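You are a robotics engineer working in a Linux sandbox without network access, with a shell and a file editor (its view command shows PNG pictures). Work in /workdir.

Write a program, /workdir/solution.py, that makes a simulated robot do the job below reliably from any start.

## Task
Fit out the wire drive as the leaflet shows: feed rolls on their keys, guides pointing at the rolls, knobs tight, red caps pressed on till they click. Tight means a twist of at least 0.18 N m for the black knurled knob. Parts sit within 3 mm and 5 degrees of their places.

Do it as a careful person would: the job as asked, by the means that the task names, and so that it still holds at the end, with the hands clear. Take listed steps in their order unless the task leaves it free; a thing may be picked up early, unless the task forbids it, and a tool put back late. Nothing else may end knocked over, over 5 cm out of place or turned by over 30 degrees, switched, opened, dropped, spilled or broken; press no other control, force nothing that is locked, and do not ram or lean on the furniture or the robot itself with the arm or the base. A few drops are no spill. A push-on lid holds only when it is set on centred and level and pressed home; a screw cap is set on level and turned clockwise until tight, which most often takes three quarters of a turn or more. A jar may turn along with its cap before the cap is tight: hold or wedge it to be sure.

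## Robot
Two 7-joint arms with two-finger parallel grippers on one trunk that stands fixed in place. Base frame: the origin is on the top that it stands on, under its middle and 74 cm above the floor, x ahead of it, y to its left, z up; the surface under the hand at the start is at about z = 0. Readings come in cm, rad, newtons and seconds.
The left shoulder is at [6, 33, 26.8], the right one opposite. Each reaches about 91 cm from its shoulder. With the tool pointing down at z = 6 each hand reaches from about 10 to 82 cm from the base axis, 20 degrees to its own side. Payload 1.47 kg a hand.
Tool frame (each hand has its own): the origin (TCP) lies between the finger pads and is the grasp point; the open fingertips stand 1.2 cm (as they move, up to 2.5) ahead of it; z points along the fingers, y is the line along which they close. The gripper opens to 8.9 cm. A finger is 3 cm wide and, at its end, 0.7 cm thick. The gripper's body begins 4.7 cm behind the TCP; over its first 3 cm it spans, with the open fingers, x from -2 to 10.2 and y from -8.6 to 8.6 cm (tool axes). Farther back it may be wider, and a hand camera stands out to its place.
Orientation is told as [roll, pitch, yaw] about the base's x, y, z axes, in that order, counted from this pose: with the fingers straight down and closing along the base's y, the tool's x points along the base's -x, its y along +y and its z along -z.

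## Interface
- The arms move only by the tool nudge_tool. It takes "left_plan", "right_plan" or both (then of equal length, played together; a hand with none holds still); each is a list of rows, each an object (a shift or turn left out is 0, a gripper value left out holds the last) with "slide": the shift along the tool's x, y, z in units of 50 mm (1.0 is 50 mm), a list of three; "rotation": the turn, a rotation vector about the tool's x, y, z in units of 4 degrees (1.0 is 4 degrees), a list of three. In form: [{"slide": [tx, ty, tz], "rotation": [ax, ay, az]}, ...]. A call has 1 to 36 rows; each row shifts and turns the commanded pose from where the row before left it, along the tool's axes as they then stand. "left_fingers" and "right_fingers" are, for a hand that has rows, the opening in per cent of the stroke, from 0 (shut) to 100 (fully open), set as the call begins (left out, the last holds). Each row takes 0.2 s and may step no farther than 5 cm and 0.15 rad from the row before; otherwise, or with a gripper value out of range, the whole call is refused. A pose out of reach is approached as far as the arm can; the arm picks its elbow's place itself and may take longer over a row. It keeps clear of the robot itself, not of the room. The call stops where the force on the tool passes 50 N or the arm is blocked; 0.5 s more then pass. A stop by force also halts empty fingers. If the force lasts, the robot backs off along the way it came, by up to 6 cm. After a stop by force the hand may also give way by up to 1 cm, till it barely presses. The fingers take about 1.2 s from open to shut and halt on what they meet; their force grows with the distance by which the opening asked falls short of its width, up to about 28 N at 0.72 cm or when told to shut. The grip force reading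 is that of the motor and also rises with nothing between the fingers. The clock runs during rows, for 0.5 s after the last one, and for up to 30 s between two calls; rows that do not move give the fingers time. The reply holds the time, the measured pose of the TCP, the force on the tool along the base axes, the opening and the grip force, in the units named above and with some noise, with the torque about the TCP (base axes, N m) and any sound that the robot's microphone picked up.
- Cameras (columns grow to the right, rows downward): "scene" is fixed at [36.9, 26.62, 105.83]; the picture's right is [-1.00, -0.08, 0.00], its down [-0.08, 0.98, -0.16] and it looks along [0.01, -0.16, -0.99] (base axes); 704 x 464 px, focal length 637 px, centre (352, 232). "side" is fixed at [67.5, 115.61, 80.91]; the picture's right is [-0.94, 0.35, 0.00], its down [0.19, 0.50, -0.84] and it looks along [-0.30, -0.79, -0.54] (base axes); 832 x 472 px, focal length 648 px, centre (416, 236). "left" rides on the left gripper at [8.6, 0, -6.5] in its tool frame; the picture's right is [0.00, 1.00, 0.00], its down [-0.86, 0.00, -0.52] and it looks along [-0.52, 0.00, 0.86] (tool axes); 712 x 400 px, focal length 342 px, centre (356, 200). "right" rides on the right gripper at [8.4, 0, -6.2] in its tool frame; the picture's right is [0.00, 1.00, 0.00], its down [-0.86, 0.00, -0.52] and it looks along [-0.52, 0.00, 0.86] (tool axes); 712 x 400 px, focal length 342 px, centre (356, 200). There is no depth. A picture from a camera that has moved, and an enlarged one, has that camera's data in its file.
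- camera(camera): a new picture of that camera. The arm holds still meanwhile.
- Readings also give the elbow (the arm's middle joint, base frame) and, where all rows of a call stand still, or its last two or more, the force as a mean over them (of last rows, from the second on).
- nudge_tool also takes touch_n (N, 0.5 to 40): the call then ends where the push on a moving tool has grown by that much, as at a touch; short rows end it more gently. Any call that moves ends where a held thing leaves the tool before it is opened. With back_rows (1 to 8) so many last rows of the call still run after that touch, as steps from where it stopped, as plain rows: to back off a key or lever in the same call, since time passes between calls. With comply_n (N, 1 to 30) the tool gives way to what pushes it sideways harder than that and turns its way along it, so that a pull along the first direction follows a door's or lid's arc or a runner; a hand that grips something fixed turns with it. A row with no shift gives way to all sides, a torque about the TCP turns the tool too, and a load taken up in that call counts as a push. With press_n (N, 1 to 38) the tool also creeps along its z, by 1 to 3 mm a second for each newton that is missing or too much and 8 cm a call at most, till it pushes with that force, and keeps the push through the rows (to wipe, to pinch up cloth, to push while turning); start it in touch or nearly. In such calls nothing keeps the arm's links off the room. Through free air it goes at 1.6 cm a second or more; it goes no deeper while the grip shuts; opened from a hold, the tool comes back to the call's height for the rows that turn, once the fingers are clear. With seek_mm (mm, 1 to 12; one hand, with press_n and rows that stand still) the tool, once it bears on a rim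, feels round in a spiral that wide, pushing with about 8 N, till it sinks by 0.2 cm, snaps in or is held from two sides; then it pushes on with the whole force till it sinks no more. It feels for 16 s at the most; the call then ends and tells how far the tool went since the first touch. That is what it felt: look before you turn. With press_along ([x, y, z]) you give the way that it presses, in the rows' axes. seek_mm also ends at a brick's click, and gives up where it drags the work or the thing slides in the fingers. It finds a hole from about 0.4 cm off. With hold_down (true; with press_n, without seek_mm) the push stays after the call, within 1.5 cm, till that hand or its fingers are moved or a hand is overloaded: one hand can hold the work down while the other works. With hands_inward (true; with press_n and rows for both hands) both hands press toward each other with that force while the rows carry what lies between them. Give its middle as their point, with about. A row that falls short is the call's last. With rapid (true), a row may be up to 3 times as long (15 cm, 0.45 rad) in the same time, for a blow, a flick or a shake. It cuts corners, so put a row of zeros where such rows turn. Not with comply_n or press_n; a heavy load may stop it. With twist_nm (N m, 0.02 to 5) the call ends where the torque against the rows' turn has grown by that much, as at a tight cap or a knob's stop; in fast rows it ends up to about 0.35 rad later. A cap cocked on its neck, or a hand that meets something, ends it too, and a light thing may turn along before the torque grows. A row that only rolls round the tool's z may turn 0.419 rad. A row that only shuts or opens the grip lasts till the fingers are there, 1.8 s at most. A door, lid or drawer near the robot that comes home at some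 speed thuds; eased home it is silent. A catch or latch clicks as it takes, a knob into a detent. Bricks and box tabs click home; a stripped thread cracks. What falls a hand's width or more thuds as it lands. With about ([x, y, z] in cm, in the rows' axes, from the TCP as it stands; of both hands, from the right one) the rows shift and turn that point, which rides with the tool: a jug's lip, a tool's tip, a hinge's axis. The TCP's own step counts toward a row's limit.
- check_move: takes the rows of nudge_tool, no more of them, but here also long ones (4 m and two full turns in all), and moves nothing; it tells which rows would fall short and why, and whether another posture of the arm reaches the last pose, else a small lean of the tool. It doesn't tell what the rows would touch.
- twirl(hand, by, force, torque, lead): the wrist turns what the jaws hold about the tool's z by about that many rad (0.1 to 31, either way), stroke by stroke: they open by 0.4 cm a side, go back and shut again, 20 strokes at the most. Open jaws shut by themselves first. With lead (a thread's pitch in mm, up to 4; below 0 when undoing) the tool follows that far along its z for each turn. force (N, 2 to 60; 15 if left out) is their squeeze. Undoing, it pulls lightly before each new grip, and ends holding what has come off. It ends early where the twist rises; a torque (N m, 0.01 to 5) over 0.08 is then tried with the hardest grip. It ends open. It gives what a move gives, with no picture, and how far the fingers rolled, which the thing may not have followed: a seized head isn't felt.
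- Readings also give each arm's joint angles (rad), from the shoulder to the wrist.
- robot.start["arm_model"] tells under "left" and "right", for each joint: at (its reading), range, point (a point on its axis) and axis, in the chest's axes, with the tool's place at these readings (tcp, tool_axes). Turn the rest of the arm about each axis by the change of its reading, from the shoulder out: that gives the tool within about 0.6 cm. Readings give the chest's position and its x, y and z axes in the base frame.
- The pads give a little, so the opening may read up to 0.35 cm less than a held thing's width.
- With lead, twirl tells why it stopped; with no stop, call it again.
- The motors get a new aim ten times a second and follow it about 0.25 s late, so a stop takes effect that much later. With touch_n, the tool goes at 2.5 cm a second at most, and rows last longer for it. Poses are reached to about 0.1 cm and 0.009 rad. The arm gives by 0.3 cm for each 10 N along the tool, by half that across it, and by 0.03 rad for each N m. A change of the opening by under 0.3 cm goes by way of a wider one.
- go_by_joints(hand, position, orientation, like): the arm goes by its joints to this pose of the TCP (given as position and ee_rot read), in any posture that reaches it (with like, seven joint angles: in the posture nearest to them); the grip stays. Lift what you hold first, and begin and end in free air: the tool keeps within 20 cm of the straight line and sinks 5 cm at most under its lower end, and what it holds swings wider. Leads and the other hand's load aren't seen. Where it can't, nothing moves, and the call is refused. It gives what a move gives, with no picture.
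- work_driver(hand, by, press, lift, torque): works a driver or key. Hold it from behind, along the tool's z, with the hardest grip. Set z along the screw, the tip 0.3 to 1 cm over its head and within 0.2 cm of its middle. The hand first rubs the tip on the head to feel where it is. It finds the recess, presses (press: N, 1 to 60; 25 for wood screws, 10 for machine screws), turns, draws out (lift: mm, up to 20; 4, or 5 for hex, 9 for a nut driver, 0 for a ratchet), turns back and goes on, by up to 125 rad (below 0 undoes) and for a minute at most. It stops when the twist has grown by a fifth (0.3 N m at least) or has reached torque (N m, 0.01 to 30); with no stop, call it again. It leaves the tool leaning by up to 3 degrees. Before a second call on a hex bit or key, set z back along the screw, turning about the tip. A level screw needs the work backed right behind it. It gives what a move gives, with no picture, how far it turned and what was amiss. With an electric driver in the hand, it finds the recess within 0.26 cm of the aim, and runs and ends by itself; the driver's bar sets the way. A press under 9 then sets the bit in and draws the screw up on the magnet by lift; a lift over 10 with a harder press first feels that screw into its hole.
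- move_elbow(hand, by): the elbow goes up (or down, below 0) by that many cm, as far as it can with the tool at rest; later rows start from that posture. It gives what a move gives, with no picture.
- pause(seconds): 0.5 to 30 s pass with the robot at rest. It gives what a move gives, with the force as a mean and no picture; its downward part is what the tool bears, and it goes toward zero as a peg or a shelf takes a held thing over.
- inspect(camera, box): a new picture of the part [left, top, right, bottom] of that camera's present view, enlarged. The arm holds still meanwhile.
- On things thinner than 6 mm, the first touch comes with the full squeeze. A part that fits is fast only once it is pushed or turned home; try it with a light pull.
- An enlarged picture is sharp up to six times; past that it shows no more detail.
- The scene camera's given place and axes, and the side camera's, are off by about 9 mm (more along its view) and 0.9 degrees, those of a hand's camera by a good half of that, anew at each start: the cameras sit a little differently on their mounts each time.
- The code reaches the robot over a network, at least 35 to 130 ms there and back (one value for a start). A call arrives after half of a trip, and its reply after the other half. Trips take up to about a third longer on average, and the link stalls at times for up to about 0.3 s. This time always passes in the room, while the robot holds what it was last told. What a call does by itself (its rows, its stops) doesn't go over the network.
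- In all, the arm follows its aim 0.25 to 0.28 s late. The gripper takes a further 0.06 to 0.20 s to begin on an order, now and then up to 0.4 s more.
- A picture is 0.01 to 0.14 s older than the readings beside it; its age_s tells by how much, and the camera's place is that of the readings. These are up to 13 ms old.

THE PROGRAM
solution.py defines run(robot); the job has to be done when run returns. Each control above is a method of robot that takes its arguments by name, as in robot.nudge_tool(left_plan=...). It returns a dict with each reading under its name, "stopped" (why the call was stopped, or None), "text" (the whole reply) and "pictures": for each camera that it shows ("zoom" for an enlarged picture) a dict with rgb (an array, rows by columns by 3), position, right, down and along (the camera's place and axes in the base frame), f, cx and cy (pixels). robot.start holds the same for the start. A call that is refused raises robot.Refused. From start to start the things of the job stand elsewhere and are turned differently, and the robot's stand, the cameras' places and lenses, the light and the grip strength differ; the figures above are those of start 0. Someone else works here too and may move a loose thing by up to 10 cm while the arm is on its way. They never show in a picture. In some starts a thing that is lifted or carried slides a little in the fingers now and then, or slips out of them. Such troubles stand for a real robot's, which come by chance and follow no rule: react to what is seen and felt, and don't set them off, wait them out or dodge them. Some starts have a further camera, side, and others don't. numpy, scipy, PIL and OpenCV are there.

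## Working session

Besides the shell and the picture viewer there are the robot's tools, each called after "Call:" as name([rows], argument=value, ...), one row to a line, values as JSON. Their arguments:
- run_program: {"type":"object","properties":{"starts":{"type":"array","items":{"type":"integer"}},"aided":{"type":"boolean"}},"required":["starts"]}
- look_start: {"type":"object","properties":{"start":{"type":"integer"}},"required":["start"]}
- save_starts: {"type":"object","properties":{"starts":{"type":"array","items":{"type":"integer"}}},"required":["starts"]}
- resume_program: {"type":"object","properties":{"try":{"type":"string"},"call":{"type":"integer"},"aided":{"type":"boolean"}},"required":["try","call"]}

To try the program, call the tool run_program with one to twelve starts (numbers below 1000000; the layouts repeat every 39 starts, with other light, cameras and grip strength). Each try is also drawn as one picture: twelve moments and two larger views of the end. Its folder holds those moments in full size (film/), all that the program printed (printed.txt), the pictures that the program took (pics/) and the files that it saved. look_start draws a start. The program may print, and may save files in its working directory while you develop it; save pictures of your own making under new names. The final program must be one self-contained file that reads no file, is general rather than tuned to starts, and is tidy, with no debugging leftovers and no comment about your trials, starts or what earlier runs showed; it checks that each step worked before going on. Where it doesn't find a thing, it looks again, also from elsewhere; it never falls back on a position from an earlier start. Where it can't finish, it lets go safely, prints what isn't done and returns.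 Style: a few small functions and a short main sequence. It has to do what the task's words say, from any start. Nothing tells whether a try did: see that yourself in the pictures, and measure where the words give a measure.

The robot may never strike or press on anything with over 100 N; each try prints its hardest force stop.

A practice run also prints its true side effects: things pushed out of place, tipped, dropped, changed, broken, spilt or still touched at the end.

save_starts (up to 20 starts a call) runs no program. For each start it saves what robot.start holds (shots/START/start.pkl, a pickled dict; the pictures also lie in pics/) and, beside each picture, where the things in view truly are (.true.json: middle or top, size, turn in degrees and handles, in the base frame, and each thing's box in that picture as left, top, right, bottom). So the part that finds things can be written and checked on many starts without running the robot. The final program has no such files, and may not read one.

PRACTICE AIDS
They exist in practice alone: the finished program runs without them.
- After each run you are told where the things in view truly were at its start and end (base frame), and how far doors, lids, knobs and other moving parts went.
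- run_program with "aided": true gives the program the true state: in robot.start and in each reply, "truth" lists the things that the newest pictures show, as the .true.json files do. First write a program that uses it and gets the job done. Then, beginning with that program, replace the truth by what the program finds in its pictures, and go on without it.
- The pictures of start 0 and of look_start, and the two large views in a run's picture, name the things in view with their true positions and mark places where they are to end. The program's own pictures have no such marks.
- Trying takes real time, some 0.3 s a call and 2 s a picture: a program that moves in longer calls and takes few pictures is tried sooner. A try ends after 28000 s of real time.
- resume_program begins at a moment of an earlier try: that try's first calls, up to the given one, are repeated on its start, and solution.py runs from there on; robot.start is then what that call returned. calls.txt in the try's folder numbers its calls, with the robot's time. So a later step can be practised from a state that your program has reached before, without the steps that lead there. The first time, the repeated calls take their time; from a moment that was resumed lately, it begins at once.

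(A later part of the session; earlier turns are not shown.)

View /workdir/runs/034_start1010/film.png

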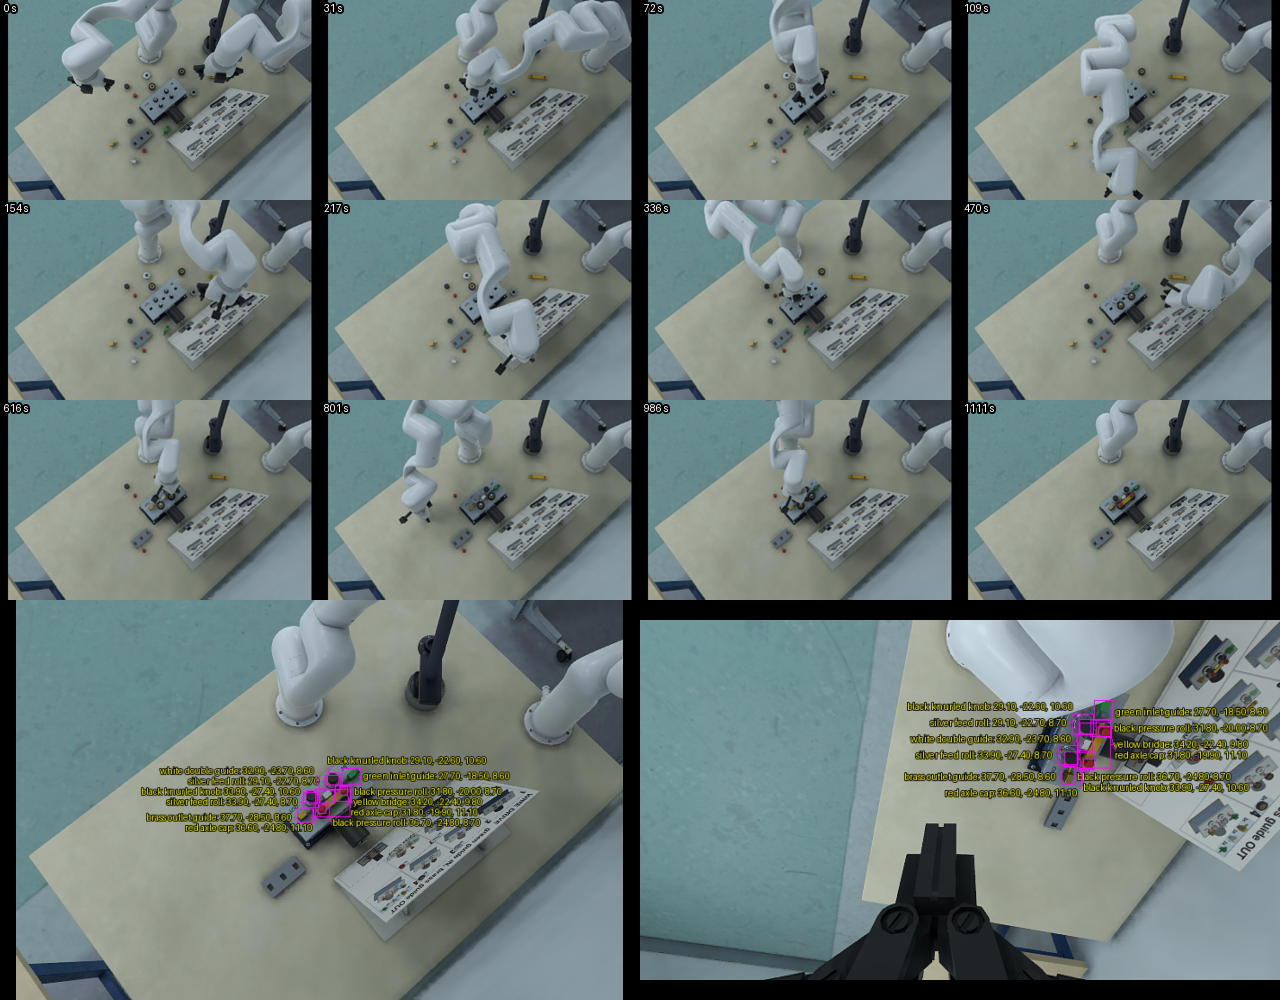

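Call:
run_program(starts=[1012,1013,1014,1015,1016,1017,1018,1019,1020,1021,1022,1023])

```text
start 1012: the program ran to its end; ended at 896 s after 421 calls; force stops 0; side effects: none; picture: runs/035_start1012/film.png
truly, at the start (base frame, cm): silver feed roll middle [37.7, -0.9, 0.6], turned -135.0 degrees; black pressure roll middle [46.4, 2.5, 0.6], turned -174.0 degrees; silver feed roll middle [16.8, 3.9, 0.6], turned -158.0 degrees; black pressure roll middle [43.5, 9.7, 0.6], turned -128.0 degrees; yellow bridge middle [28.1, 12.2, 0.5], turned 172.0 degrees; green inlet guide middle [39.0, -31.3, 1.8], turned -94.0 degrees; white double guide middle [47.1, -39.4, 1.8], turned -172.0 degrees; brass outlet guide middle [35.0, -50.7, 1.8], turned -26.0 degrees; black knurled knob middle [18.3, -38.1, 1.3], turned -65.0 degrees; red axle cap middle [23.9, -34.8, 0.8], turned -167.0 degrees; black knurled knob middle [32.3, -42.5, 1.3], turned 96.0 degrees; red axle cap middle [40.0, -51.8, 0.8], turned 109.0 degrees; leaflet middle [63.4, -19.1, 13.3], turned -90.0 degrees
truly, at the end (base frame, cm): silver feed roll middle [29.6, -23.4, 8.7], turned -119.0 degrees; black pressure roll middle [33.4, -23.4, 8.7], turned -144.0 degrees; silver feed roll middle [29.6, -16.6, 8.7], turned 179.0 degrees; black pressure roll middle [33.4, -16.6, 8.7], turned -98.0 degrees; yellow bridge middle [33.4, -20.0, 9.8], turned 90.0 degrees; green inlet guide middle [31.5, -12.6, 8.6], turned -90.0 degrees; white double guide middle [31.5, -20.0, 8.6], turned -90.0 degrees; brass outlet guide middle [31.5, -26.8, 8.6], turned 90.0 degrees; black knurled knob middle [29.6, -23.4, 10.6], turned -56.0 degrees; red axle cap middle [33.4, -23.4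, 11.1], turned 59.0 degrees; black knurled knob middle [29.6, -16.6, 10.6], turned 107.0 degrees; red axle cap middle [33.4, -16.6, 11.1], turned -124.0 degrees
The drive is fitted out.

start 1013: the program ran to its end; ended at 972 s after 451 calls; force stops 0; side effects: none; picture: runs/035_start1013/film.png
truly, at the start (base frame, cm): silver feed roll middle [10.7, -17.7, 0.6], turned -46.0 degrees; black pressure roll middle [43.4, -13.4, 0.6], turned -53.0 degrees; silver feed roll middle [30.7, -0.1, 0.6], turned 21.0 degrees; black pressure roll middle [24.3, -4.9, 0.6], turned -74.0 degrees; yellow bridge middle [17.6, -16.9, 0.5], turned 105.0 degrees; green inlet guide middle [44.3, -34.0, 1.8], turned 103.0 degrees; white double guide middle [38.5, -45.0, 2.0], turned 0.0 degrees; brass outlet guide middle [39.0, -53.5, 1.8], turned 139.0 degrees; black knurled knob middle [19.5, -39.1, 1.3], turned -142.0 degrees; red axle cap middle [27.1, -45.7, 0.8], turned -155.0 degrees; black knurled knob middle [21.3, -49.2, 1.3], turned 173.0 degrees; red axle cap middle [24.3, -56.6, 0.8], turned -116.0 degrees
truly, at the end (base frame, cm): silver feed roll middle [29.6, -28.4, 8.7], turned -119.0 degrees; black pressure roll middle [33.4, -28.4, 8.7], turned -38.0 degrees; silver feed roll middle [29.6, -21.6, 8.7], turned -180.0 degrees; black pressure roll middle [33.4, -21.6, 8.7], turned -119.0 degrees; yellow bridge middle [33.4, -25.0, 9.8], turned 90.0 degrees; green inlet guide middle [31.5, -17.6, 8.6], turned -90.0 degrees; white double guide middle [31.5, -25.0, 8.6], turned 90.0 degrees; brass outlet guide middle [31.5, -31.8, 8.6], turned 90.0 degrees; black knurled knob middle [29.6, -21.6, 10.6], turned -178.0 degrees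; red axle cap middle [33.4, -28.4, 11.1], turned -138.0 degrees; black knurled knob middle [29.6, -28.4, 10.6], turned 49.0 degrees; red axle cap middle [33.4, -21.6, 11.1], turned 4.0 degrees
Trying again: the fingers did not get the feed roll.
The drive is fitted out.

start 1014: the program ran to its end; ended at 892 s after 424 calls; force stops 0; side effects: none; picture: runs/035_start1014/film.png
truly, at the start (base frame, cm): silver feed roll middle [33.3, 35.2, 0.6], turned 143.0 degrees; black pressure roll middle [46.7, 25.5, 0.6], turned -168.0 degrees; silver feed roll middle [42.2, 35.3, 0.6], turned 86.0 degrees; black pressure roll middle [58.0, 29.3, 0.6], turned -54.0 degrees; yellow bridge middle [26.6, 26.4, 0.5], turned -156.0 degrees; green inlet guide middle [30.9, -0.9, 1.8], turned 163.0 degrees; white double guide middle [33.8, -8.0, 1.8], turned -144.0 degrees; brass outlet guide middle [10.3, 2.4, 1.8], turned 40.0 degrees; black knurled knob middle [13.3, 15.2, 1.3], turned -151.0 degrees; red axle cap middle [13.2, -0.7, 0.8], turned -137.0 degrees; black knurled knob middle [21.3, 9.6, 1.3], turned -8.0 degrees; red axle cap middle [16.6, -17.8, 0.8], turned -129.0 degrees; leaflet middle [60.4, 3.6, 13.3], turned -135.0 degrees
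truly, at the end (base frame, cm): silver feed roll middle [29.1, 15.6, 8.7], turned -164.0 degrees; black pressure roll middle [31.8, 12.9, 8.7], turned -121.0 degrees; silver feed roll middle [33.9, 20.4, 8.7], turned 134.0 degrees; black pressure roll middle [36.6, 17.7, 8.7], turned -69.0 degrees; yellow bridge middle [34.2, 15.3, 9.8], turned -135.0 degrees; green inlet guide middle [38.1, 21.9, 8.6], turned -135.0 degrees; white double guide middle [32.9, 16.6, 8.6], turned -135.0 degrees; brass outlet guide middle [28.1, 11.8, 8.6], turned 45.0 degrees; black knurled knob middle [29.1, 15.6, 10.6], turned -23.0 degrees; red axle cap middle [36.6, 17.7, 11.2], turned 162.0 degrees; black knurled knob middle [33.9, 20.4, 10.6], turned 154.0 degrees; red axle cap middle [31.8, 12.9, 11.1], turned 22.0 degrees
Trying again: the fingers did not get the feed roll.
The drive is fitted out.

start 1015: the program ran to its end; ended at 1033 s after 455 calls; force stops 0; side effects: none; picture: runs/035_start1015/film.png
truly, at the start (base frame, cm): silver feed roll middle [20.2, -24.2, 0.6], turned -77.0 degrees; black pressure roll middle [24.1, 1.2, 0.6], turned -53.0 degrees; silver feed roll middle [15.9, 3.8, 0.6], turned -148.0 degrees; black pressure roll middle [8.7, 8.4, 0.6], turned -104.0 degrees; yellow bridge middle [47.4, -11.6, 0.5], turned 3.0 degrees; green inlet guide middle [49.4, -22.7, 2.0], turned 45.0 degrees; white double guide middle [52.0, -25.8, 2.0], turned 45.0 degrees; brass outlet guide middle [55.5, -27.9, 2.0], turned 45.0 degrees; black knurled knob middle [24.3, -20.1, 1.3], turned 147.0 degrees; red axle cap middle [31.3, -29.1, 0.8], turned -14.0 degrees; black knurled knob middle [40.9, -37.8, 1.3], turned -62.0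 degrees; red axle cap middle [34.0, -38.9, 0.8], turned 94.0 degrees; leaflet middle [58.9, 4.2, 13.3], turned -41.0 degrees
truly, at the end (base frame, cm): silver feed roll middle [34.0, -20.4, 8.7], turned -74.0 degrees; black pressure roll middle [31.8, -12.9, 8.7], turned -143.0 degrees; silver feed roll middle [29.2, -15.6, 8.7], turned -136.0 degrees; black pressure roll middle [36.6, -17.7, 8.7], turned 32.0 degrees; yellow bridge middle [34.2, -15.3, 9.8], turned -45.0 degrees; green inlet guide middle [27.6, -11.4, 8.6], turned -46.0 degrees; white double guide middle [32.9, -16.6, 8.6], turned -44.0 degrees; brass outlet guide middle [37.7, -21.5, 8.6], turned 135.0 degrees; black knurled knob middle [33.9, -20.4, 10.6], turned -34.0 degrees; red axle cap middle [36.6, -17.7, 11.1], turned -14.0 degrees; black knurled knob middle [29.1, -15.6, 10.6], turned -58.0 degrees; red axle cap middle [31.8, -12.9, 11.1], turned 154.0 degrees
Trying again: the right arm did not arrive (stopped (right hand): the held thing left the tool; the commanded pose is now the measured one).
Trying again: there is no clear way for the left arm.
Trying again: there is no clear way for the left arm.
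The drive is fitted out.

start 1016: the program ran to its end; ended at 1199 s after 533 calls; force stops 0; side effects: none; picture: runs/035_start1016/film.png
truly, at the start (base frame, cm): silver feed roll middle [18.8, -38.7, 0.6], turned -60.0 degrees; black pressure roll middle [24.6, -11.7, 0.6], turned -27.0 degrees; silver feed roll middle [18.0, -20.6, 0.6], turned -161.0 degrees; black pressure roll middle [10.4, -11.8, 0.6], turned -111.0 degrees; yellow bridge middle [16.6, -2.2, 0.5], turned 114.0 degrees; green inlet guide middle [44.3, -33.1, 0.7], turned 122.0 degrees; white double guide middle [60.7, -20.5, 1.8], turned -11.0 degrees; brass outlet guide middle [62.3, -28.1, 1.8], turned -109.0 degrees; black knurled knob middle [38.0, -43.8, 1.3], turned -45.0 degrees; red axle cap middle [34.0, -40.4, 0.8], turned -64.0 degrees; black knurled knob middle [49.8, -49.7, 1.3], turned 69.0 degrees; red axle cap middle [43.7, -37.0, 0.8], turned -132.0 degrees; leaflet middle [46.2, 3.3, 13.3], turned -54.0 degrees
truly, at the end (base frame, cm): silver feed roll middle [33.9, -27.4, 8.7], turned -76.0 degrees; black pressure roll middle [31.8, -19.9, 8.7], turned 53.0 degrees; silver feed roll middle [29.2, -22.6, 8.7], turned -135.0 degrees; black pressure roll middle [36.6, -24.7, 8.7], turned -65.0 degrees; yellow bridge middle [34.2, -22.3, 9.8], turned -45.0 degrees; green inlet guide middle [27.6, -18.4, 8.6], turned -45.0 degrees; white double guide middle [32.9, -23.7, 8.6], turned -45.0 degrees; brass outlet guide middle [37.7, -28.5, 8.6], turned 135.0 degrees; black knurled knob middle [33.9, -27.4, 10.6], turned -82.0 degrees; red axle cap middle [31.8, -19.9, 11.1], turned -108.0 degrees; black knurled knob middle [29.1, -22.6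, 10.6], turned 35.0 degrees; red axle cap middle [36.6, -24.8, 11.1], turned -72.0 degrees
The drive is fitted out.

start 1017: the program ran to its end; ended at 948 s after 424 calls; force stops 0; side effects: none; picture: runs/035_start1017/film.png
truly, at the start (base frame, cm): silver feed roll middle [14.1, 0.1, 0.6], turned 49.0 degrees; black pressure roll middle [30.1, -1.1, 0.6], turned 65.0 degrees; silver feed roll middle [18.5, -10.8, 0.6], turned 20.0 degrees; black pressure roll middle [16.4, 6.6, 0.6], turned -64.0 degrees; yellow bridge middle [7.6, -7.4, 0.5], turned 104.0 degrees; green inlet guide middle [49.4, -22.7, 2.0], turned 45.0 degrees; white double guide middle [63.7, -23.9, 1.8], turned -75.0 degrees; brass outlet guide middle [55.5, -27.9, 2.0], turned 45.0 degrees; black knurled knob middle [44.0, -35.4, 1.3], turned 51.0 degrees; red axle cap middle [46.5, -19.1, 0.8], turned 21.0 degrees; black knurled knob middle [54.0, -42.5, 1.3], turned -151.0 degrees; red axle cap middle [51.9, -32.2, 0.8], turned 86.0 degrees; leaflet middle [52.7, 3.7, 13.3], turned -53.0 degrees
truly, at the end (base frame, cm): silver feed roll middle [29.2, -15.6, 8.7], turned -136.0 degrees; black pressure roll middle [31.8, -12.9, 8.7], turned 49.0 degrees; silver feed roll middle [33.9, -20.3, 8.7], turned -73.0 degrees; black pressure roll middle [36.6, -17.7, 8.7], turned -94.0 degrees; yellow bridge middle [34.2, -15.3, 9.8], turned 135.0 degrees; green inlet guide middle [27.6, -11.4, 8.6], turned -45.0 degrees; white double guide middle [32.9, -16.6, 8.6], turned 135.0 degrees; brass outlet guide middle [37.7, -21.5, 8.6], turned 135.0 degrees; black knurled knob middle [33.9, -20.4, 10.6], turned 13.0 degrees; red axle cap middle [31.8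, -12.9, 11.1], turned -99.0 degrees; black knurled knob middle [29.1, -15.6, 10.6], turned -95.0 degrees; red axle cap middle [36.6, -17.7, 11.1], turned 116.0 degrees
Trying again: the fingers did not get the knob.
The drive is fitted out.

start 1018: the program ran to its end; ended at 1079 s after 513 calls; force stops 0; side effects: none; picture: runs/035_start1018/film.png
truly, at the start (base frame, cm): silver feed roll middle [36.3, 41.2, 0.6], turned -180.0 degrees; black pressure roll middle [43.5, 36.9, 0.6], turned 6.0 degrees; silver feed roll middle [31.9, 53.3, 0.6], turned -158.0 degrees; black pressure roll middle [50.7, 39.2, 0.6], turned -160.0 degrees; yellow bridge middle [19.1, 37.6, 0.5], turned -88.0 degrees; green inlet guide middle [30.1, 8.1, 1.8], turned -110.0 degrees; white double guide middle [34.9, -0.6, 1.8], turned -150.0 degrees; brass outlet guide middle [27.8, -6.1, 1.8], turned 167.0 degrees; black knurled knob middle [10.4, 20.5, 1.3], turned 18.0 degrees; red axle cap middle [19.0, 13.5, 0.8], turned 163.0 degrees; black knurled knob middle [13.8, -6.1, 1.3], turned 6.0 degrees; red axle cap middle [9.6, 13.8, 0.8], turned 122.0 degrees; leaflet middle [62.1, 10.3, 13.3], turned -140.0 degrees
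truly, at the end (base frame, cm): silver feed roll middle [33.9, 27.4, 8.7], turned 134.0 degrees; black pressure roll middle [31.8, 20.0, 8.7], turned -54.0 degrees; silver feed roll middle [29.1, 22.6, 8.7], turned -163.0 degrees; black pressure roll middle [36.6, 24.8, 8.7], turned -148.0 degrees; yellow bridge middle [34.2, 22.4, 9.8], turned -135.0 degrees; green inlet guide middle [38.1, 28.9, 8.6], turned -135.0 degrees; white double guide middle [32.9, 23.7, 8.6], turned -135.0 degrees; brass outlet guide middle [28.1, 18.9, 8.6], turned 45.0 degrees; black knurled knob middle [29.1, 22.6, 10.6], turned -16.0 degrees; red axle cap middle [36.6, 24.8, 11.2], turned 178.0 degrees; black knurled knob middle [33.9, 27.4, 10.6], turned 14.0 degrees; red axle cap middle [31.8, 19.9, 11.2], turned 107.0 degrees
Trying again: the left arm did not arrive (stopped (left hand): the held thing left the tool; the commanded pose is now the measured one).
Trying again: the left hand did not arrive (stopped in row 4 (left hand): the held thing left the tool; the commanded pose is now the measured one).
Trying again: the left arm does not take the posture that is needed.
Trying again: the left arm does not take the posture that is needed.
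The drive is fitted out.

start 1019: the program ran to its end; ended at 971 s after 427 calls; force stops 0; side effects: none; picture: runs/035_start1019/film.png
truly, at the start (base frame, cm): silver feed roll middle [5.9, -14.8, 0.6], turned 86.0 degrees; black pressure roll middle [17.1, -14.2, 0.6], turned 66.0 degrees; silver feed roll middle [-10.9, -5.9, 0.6], turned 64.0 degrees; black pressure roll middle [8.1, 6.8, 0.6], turned 130.0 degrees; yellow bridge middle [19.1, 15.4, 0.5], turned -99.0 degrees; green inlet guide middle [40.2, -14.5, 1.8], turned -91.0 degrees; white double guide middle [44.9, -18.7, 2.0], turned 45.0 degrees; brass outlet guide middle [48.4, -20.9, 2.0], turned 45.0 degrees; black knurled knob middle [23.7, -24.9, 1.3], turned -117.0 degrees; red axle cap middle [29.4, -26.4, 0.8], turned -8.0 degrees; black knurled knob middle [42.3, -33.5, 1.3], turned 43.0 degrees; red axle cap middle [37.2, -20.3, 0.8], turned 48.0 degrees; leaflet middle [54.3, 1.6, 13.3], turned -55.0 degrees
truly, at the end (base frame, cm): silver feed roll middle [26.9, -13.3, 8.7], turned -74.0 degrees; black pressure roll middle [29.6, -10.6, 8.7], turned -100.0 degrees; silver feed roll middle [22.0, -8.5, 8.7], turned -136.0 degrees; black pressure roll middle [24.8, -5.8, 8.7], turned 133.0 degrees; yellow bridge middle [27.1, -8.2, 9.8], turned 135.0 degrees; green inlet guide middle [20.6, -4.4, 8.6], turned -45.0 degrees; white double guide middle [25.8, -9.6, 8.6], turned -45.0 degrees; brass outlet guide middle [30.6, -14.3, 8.6], turned 135.0 degrees; black knurled knob middle [26.9, -13.3, 10.6], turned 57.0 degrees; red axle cap middle [29.6, -10.6, 11.1], turned 37.0 degrees; black knurled knob middle [22.1, -8.5, 10.6], turned 53.0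 degrees; red axle cap middle [24.7, -5.8, 11.1], turned 138.0 degrees
The drive is fitted out.

start 1020: the program ran to its end; ended at 903 s after 382 calls; force stops 0; side effects: none; picture: runs/035_start1020/film.png
truly, at the start (base frame, cm): silver feed roll middle [43.3, 29.5, 0.6], turned 3.0 degrees; black pressure roll middle [46.7, 16.1, 0.6], turned -6.0 degrees; silver feed roll middle [50.1, 35.2, 0.6], turned -176.0 degrees; black pressure roll middle [53.2, 25.5, 0.6], turned 39.0 degrees; yellow bridge middle [37.1, 36.3, 0.5], turned -36.0 degrees; green inlet guide middle [24.0, 7.0, 1.8], turned -160.0 degrees; white double guide middle [23.7, -2.5, 2.0], turned -45.0 degrees; brass outlet guide middle [21.6, -6.0, 2.0], turned -45.0 degrees; black knurled knob middle [21.6, 31.5, 1.3], turned -98.0 degrees; red axle cap middle [19.8, 15.5, 0.8], turned 102.0 degrees; black knurled knob middle [21.5, 20.2, 1.3], turned 146.0 degrees; red axle cap middle [33.0, 1.2, 0.8], turned 74.0 degrees; leaflet middle [58.9, 5.7, 13.3], turned -140.0 degrees
truly, at the end (base frame, cm): silver feed roll middle [29.2, 15.6, 8.7], turned -164.0 degrees; black pressure roll middle [36.6, 17.7, 8.7], turned -66.0 degrees; silver feed roll middle [33.9, 20.4, 8.7], turned 134.0 degrees; black pressure roll middle [31.8, 12.9, 8.7], turned 24.0 degrees; yellow bridge middle [34.2, 15.3, 9.8], turned -135.0 degrees; green inlet guide middle [38.1, 21.9, 8.6], turned -135.0 degrees; white double guide middle [32.8, 16.6, 8.6], turned 45.0 degrees; brass outlet guide middle [28.1, 11.8, 8.6], turned 45.0 degrees; black knurled knob middle [33.9, 20.4, 10.6], turned 63.0 degrees; red axle cap middle [31.8, 12.9, 11.1], turned -168.0 degrees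; black knurled knob middle [29.1, 15.6, 10.6], turned 78.0 degrees; red axle cap middle [36.6, 17.7, 11.1], turned -107.0 degrees
The drive is fitted out.

start 1021: the program ran to its end; ended at 1075 s after 512 calls; force stops 0; side effects: none; picture: runs/035_start1021/film.png
truly, at the start (base frame, cm): silver feed roll middle [35.2, -4.7, 0.6], turned -74.0 degrees; black pressure roll middle [49.8, -9.1, 0.6], turned 95.0 degrees; silver feed roll middle [38.1, 11.5, 0.6], turned -13.0 degrees; black pressure roll middle [18.5, 14.6, 0.6], turned 89.0 degrees; yellow bridge middle [17.6, 0.3, 0.5], turned 153.0 degrees; green inlet guide middle [44.2, -29.1, 1.8], turned -26.0 degrees; white double guide middle [42.6, -39.7, 1.8], turned -35.0 degrees; brass outlet guide middle [39.5, -44.0, 2.0], turned 0.0 degrees; black knurled knob middle [19.4, -27.9, 1.3], turned -23.0 degrees; red axle cap middle [43.2, -35.1, 0.8], turned 107.0 degrees; black knurled knob middle [13.0, -43.3, 1.3], turned -88.0 degrees; red axle cap middle [28.9, -36.0, 0.8], turned -59.0 degrees; leaflet middle [64.5, -19.0, 13.3], turned -94.0 degrees
truly, at the end (base frame, cm): silver feed roll middle [29.6, -23.4, 8.7], turned -120.0 degrees; black pressure roll middle [33.4, -16.6, 8.7], turned 35.0 degrees; silver feed roll middle [29.6, -16.6, 8.7], turned 180.0 degrees; black pressure roll middle [33.4, -23.4, 8.7], turned -20.0 degrees; yellow bridge middle [33.4, -20.0, 9.8], turned 90.0 degrees; green inlet guide middle [31.5, -12.6, 8.6], turned -90.0 degrees; white double guide middle [31.5, -20.0, 8.6], turned -90.0 degrees; brass outlet guide middle [31.5, -26.8, 8.6], turned 90.0 degrees; black knurled knob middle [29.6, -16.6, 10.6], turned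 -100.0 degrees; red axle cap middle [33.4, -16.6, 11.1], turned 76.0 degrees; black knurled knob middle [29.6, -23.4, 10.6], turned 115.0 degrees; red axle cap middle [33.4, -23.4, 11.1], turned -29.0 degrees
Trying again: the right hand did not arrive (stopped in row 2 (right hand): the held thing left the tool; the commanded pose is now the measured one).
Trying again: the fingers did not get the knob.
Trying again: the right hand did not arrive (stopped in row 2 (right hand): the held thing left the tool; the commanded pose is now the measured one).
The drive is fitted out.

start 1022: the program ran to its end; ended at 925 s after 424 calls; force stops 0; side effects: none; picture: runs/035_start1022/film.png
truly, at the start (base frame, cm): silver feed roll middle [22.2, -3.5, 0.6], turned -156.0 degrees; black pressure roll middle [23.4, -11.7, 0.6], turned 12.0 degrees; silver feed roll middle [14.4, 0.0, 0.6], turned 72.0 degrees; black pressure roll middle [36.3, -3.0, 0.6], turned 143.0 degrees; yellow bridge middle [43.1, -2.3, 0.5], turned 87.0 degrees; green inlet guide middle [38.9, -36.0, 2.0], turned 0.0 degrees; white double guide middle [38.5, -40.0, 2.0], turned 0.0 degrees; brass outlet guide middle [39.5, -44.0, 2.0], turned 0.0 degrees; black knurled knob middle [23.3, -23.0, 1.3], turned -65.0 degrees; red axle cap middle [26.3, -37.9, 0.8], turned -115.0 degrees; black knurled knob middle [11.3, -40.0, 1.3], turned 73.0 degrees; red axle cap middle [31.9, -41.9, 0.8], turned 141.0 degrees; leaflet middle [60.1, -21.8, 13.3], turned -93.0 degrees
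truly, at the end (base frame, cm): silver feed roll middle [29.6, -23.4, 8.7], turned -121.0 degrees; black pressure roll middle [33.4, -16.6, 8.7], turned 27.0 degrees; silver feed roll middle [29.6, -16.6, 8.7], turned 179.0 degrees; black pressure roll middle [33.4, -23.4, 8.7], turned -157.0 degrees; yellow bridge middle [33.4, -20.0, 9.8], turned 90.0 degrees; green inlet guide middle [31.5, -12.6, 8.6], turned -90.0 degrees; white double guide middle [31.5, -20.0, 8.6], turned 90.0 degrees; brass outlet guide middle [31.5, -26.8, 8.6], turned 90.0 degrees; black knurled knob middle [29.6, -16.6, 10.6], turned -104.0 degrees; red axle cap middle [33.4, -23.4, 11.1], turned -101.0 degrees; black knurled knob middle [29.6, -23.4, 10.6], turned 130.0 degrees; red axle cap middle [33.4, -16.6, 11.2], turned -159.0 degrees
The drive is fitted out.

start 1023: the program ran to its end; ended at 1035 s after 437 calls; force stops 0; side effects: none; picture: runs/035_start1023/film.png
truly, at the start (base frame, cm): silver feed roll middle [17.4, -15.6, 0.6], turned 79.0 degrees; black pressure roll middle [13.2, -0.5, 0.6], turned -120.0 degrees; silver feed roll middle [-1.2, -13.8, 0.6], turned -30.0 degrees; black pressure roll middle [6.6, 10.1, 0.6], turned -173.0 degrees; yellow bridge middle [20.8, 13.2, 0.5], turned 168.0 degrees; green inlet guide middle [39.0, -13.2, 0.7], turned -124.0 degrees; white double guide middle [44.9, -18.7, 2.0], turned 45.0 degrees; brass outlet guide middle [35.0, -28.9, 1.8], turned -79.0 degrees; black knurled knob middle [31.5, -23.5, 1.3], turned 62.0 degrees; red axle cap middle [37.2, -10.1, 0.8], turned 153.0 degrees; black knurled knob middle [24.6, -32.7, 1.3], turned 124.0 degrees; red axle cap middle [44.8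, -27.7, 0.8], turned -74.0 degrees; leaflet middle [53.4, 5.0, 13.3], turned -59.0 degrees
truly, at the end (base frame, cm): silver feed roll middle [22.1, -8.5, 8.7], turned -136.0 degrees; black pressure roll middle [24.8, -5.8, 8.7], turned -15.0 degrees; silver feed roll middle [26.9, -13.3, 8.7], turned -74.0 degrees; black pressure roll middle [29.6, -10.6, 8.7], turned 127.0 degrees; yellow bridge middle [27.1, -8.2, 9.8], turned 135.0 degrees; green inlet guide middle [20.5, -4.3, 8.6], turned -44.0 degrees; white double guide middle [25.8, -9.5, 8.6], turned -45.0 degrees; brass outlet guide middle [30.6, -14.4, 8.6], turned 135.0 degrees; black knurled knob middle [26.9, -13.3, 10.6], turned 75.0 degrees; red axle cap middle [24.7, -5.8, 11.1], turned 153.0 degrees; black knurled knob middle [22.1, -8.5, 10.6], turned -77.0 degrees; red axle cap middle [29.6, -10.6, 11.1], turned -44.0 degrees
The drive is fitted out.
```

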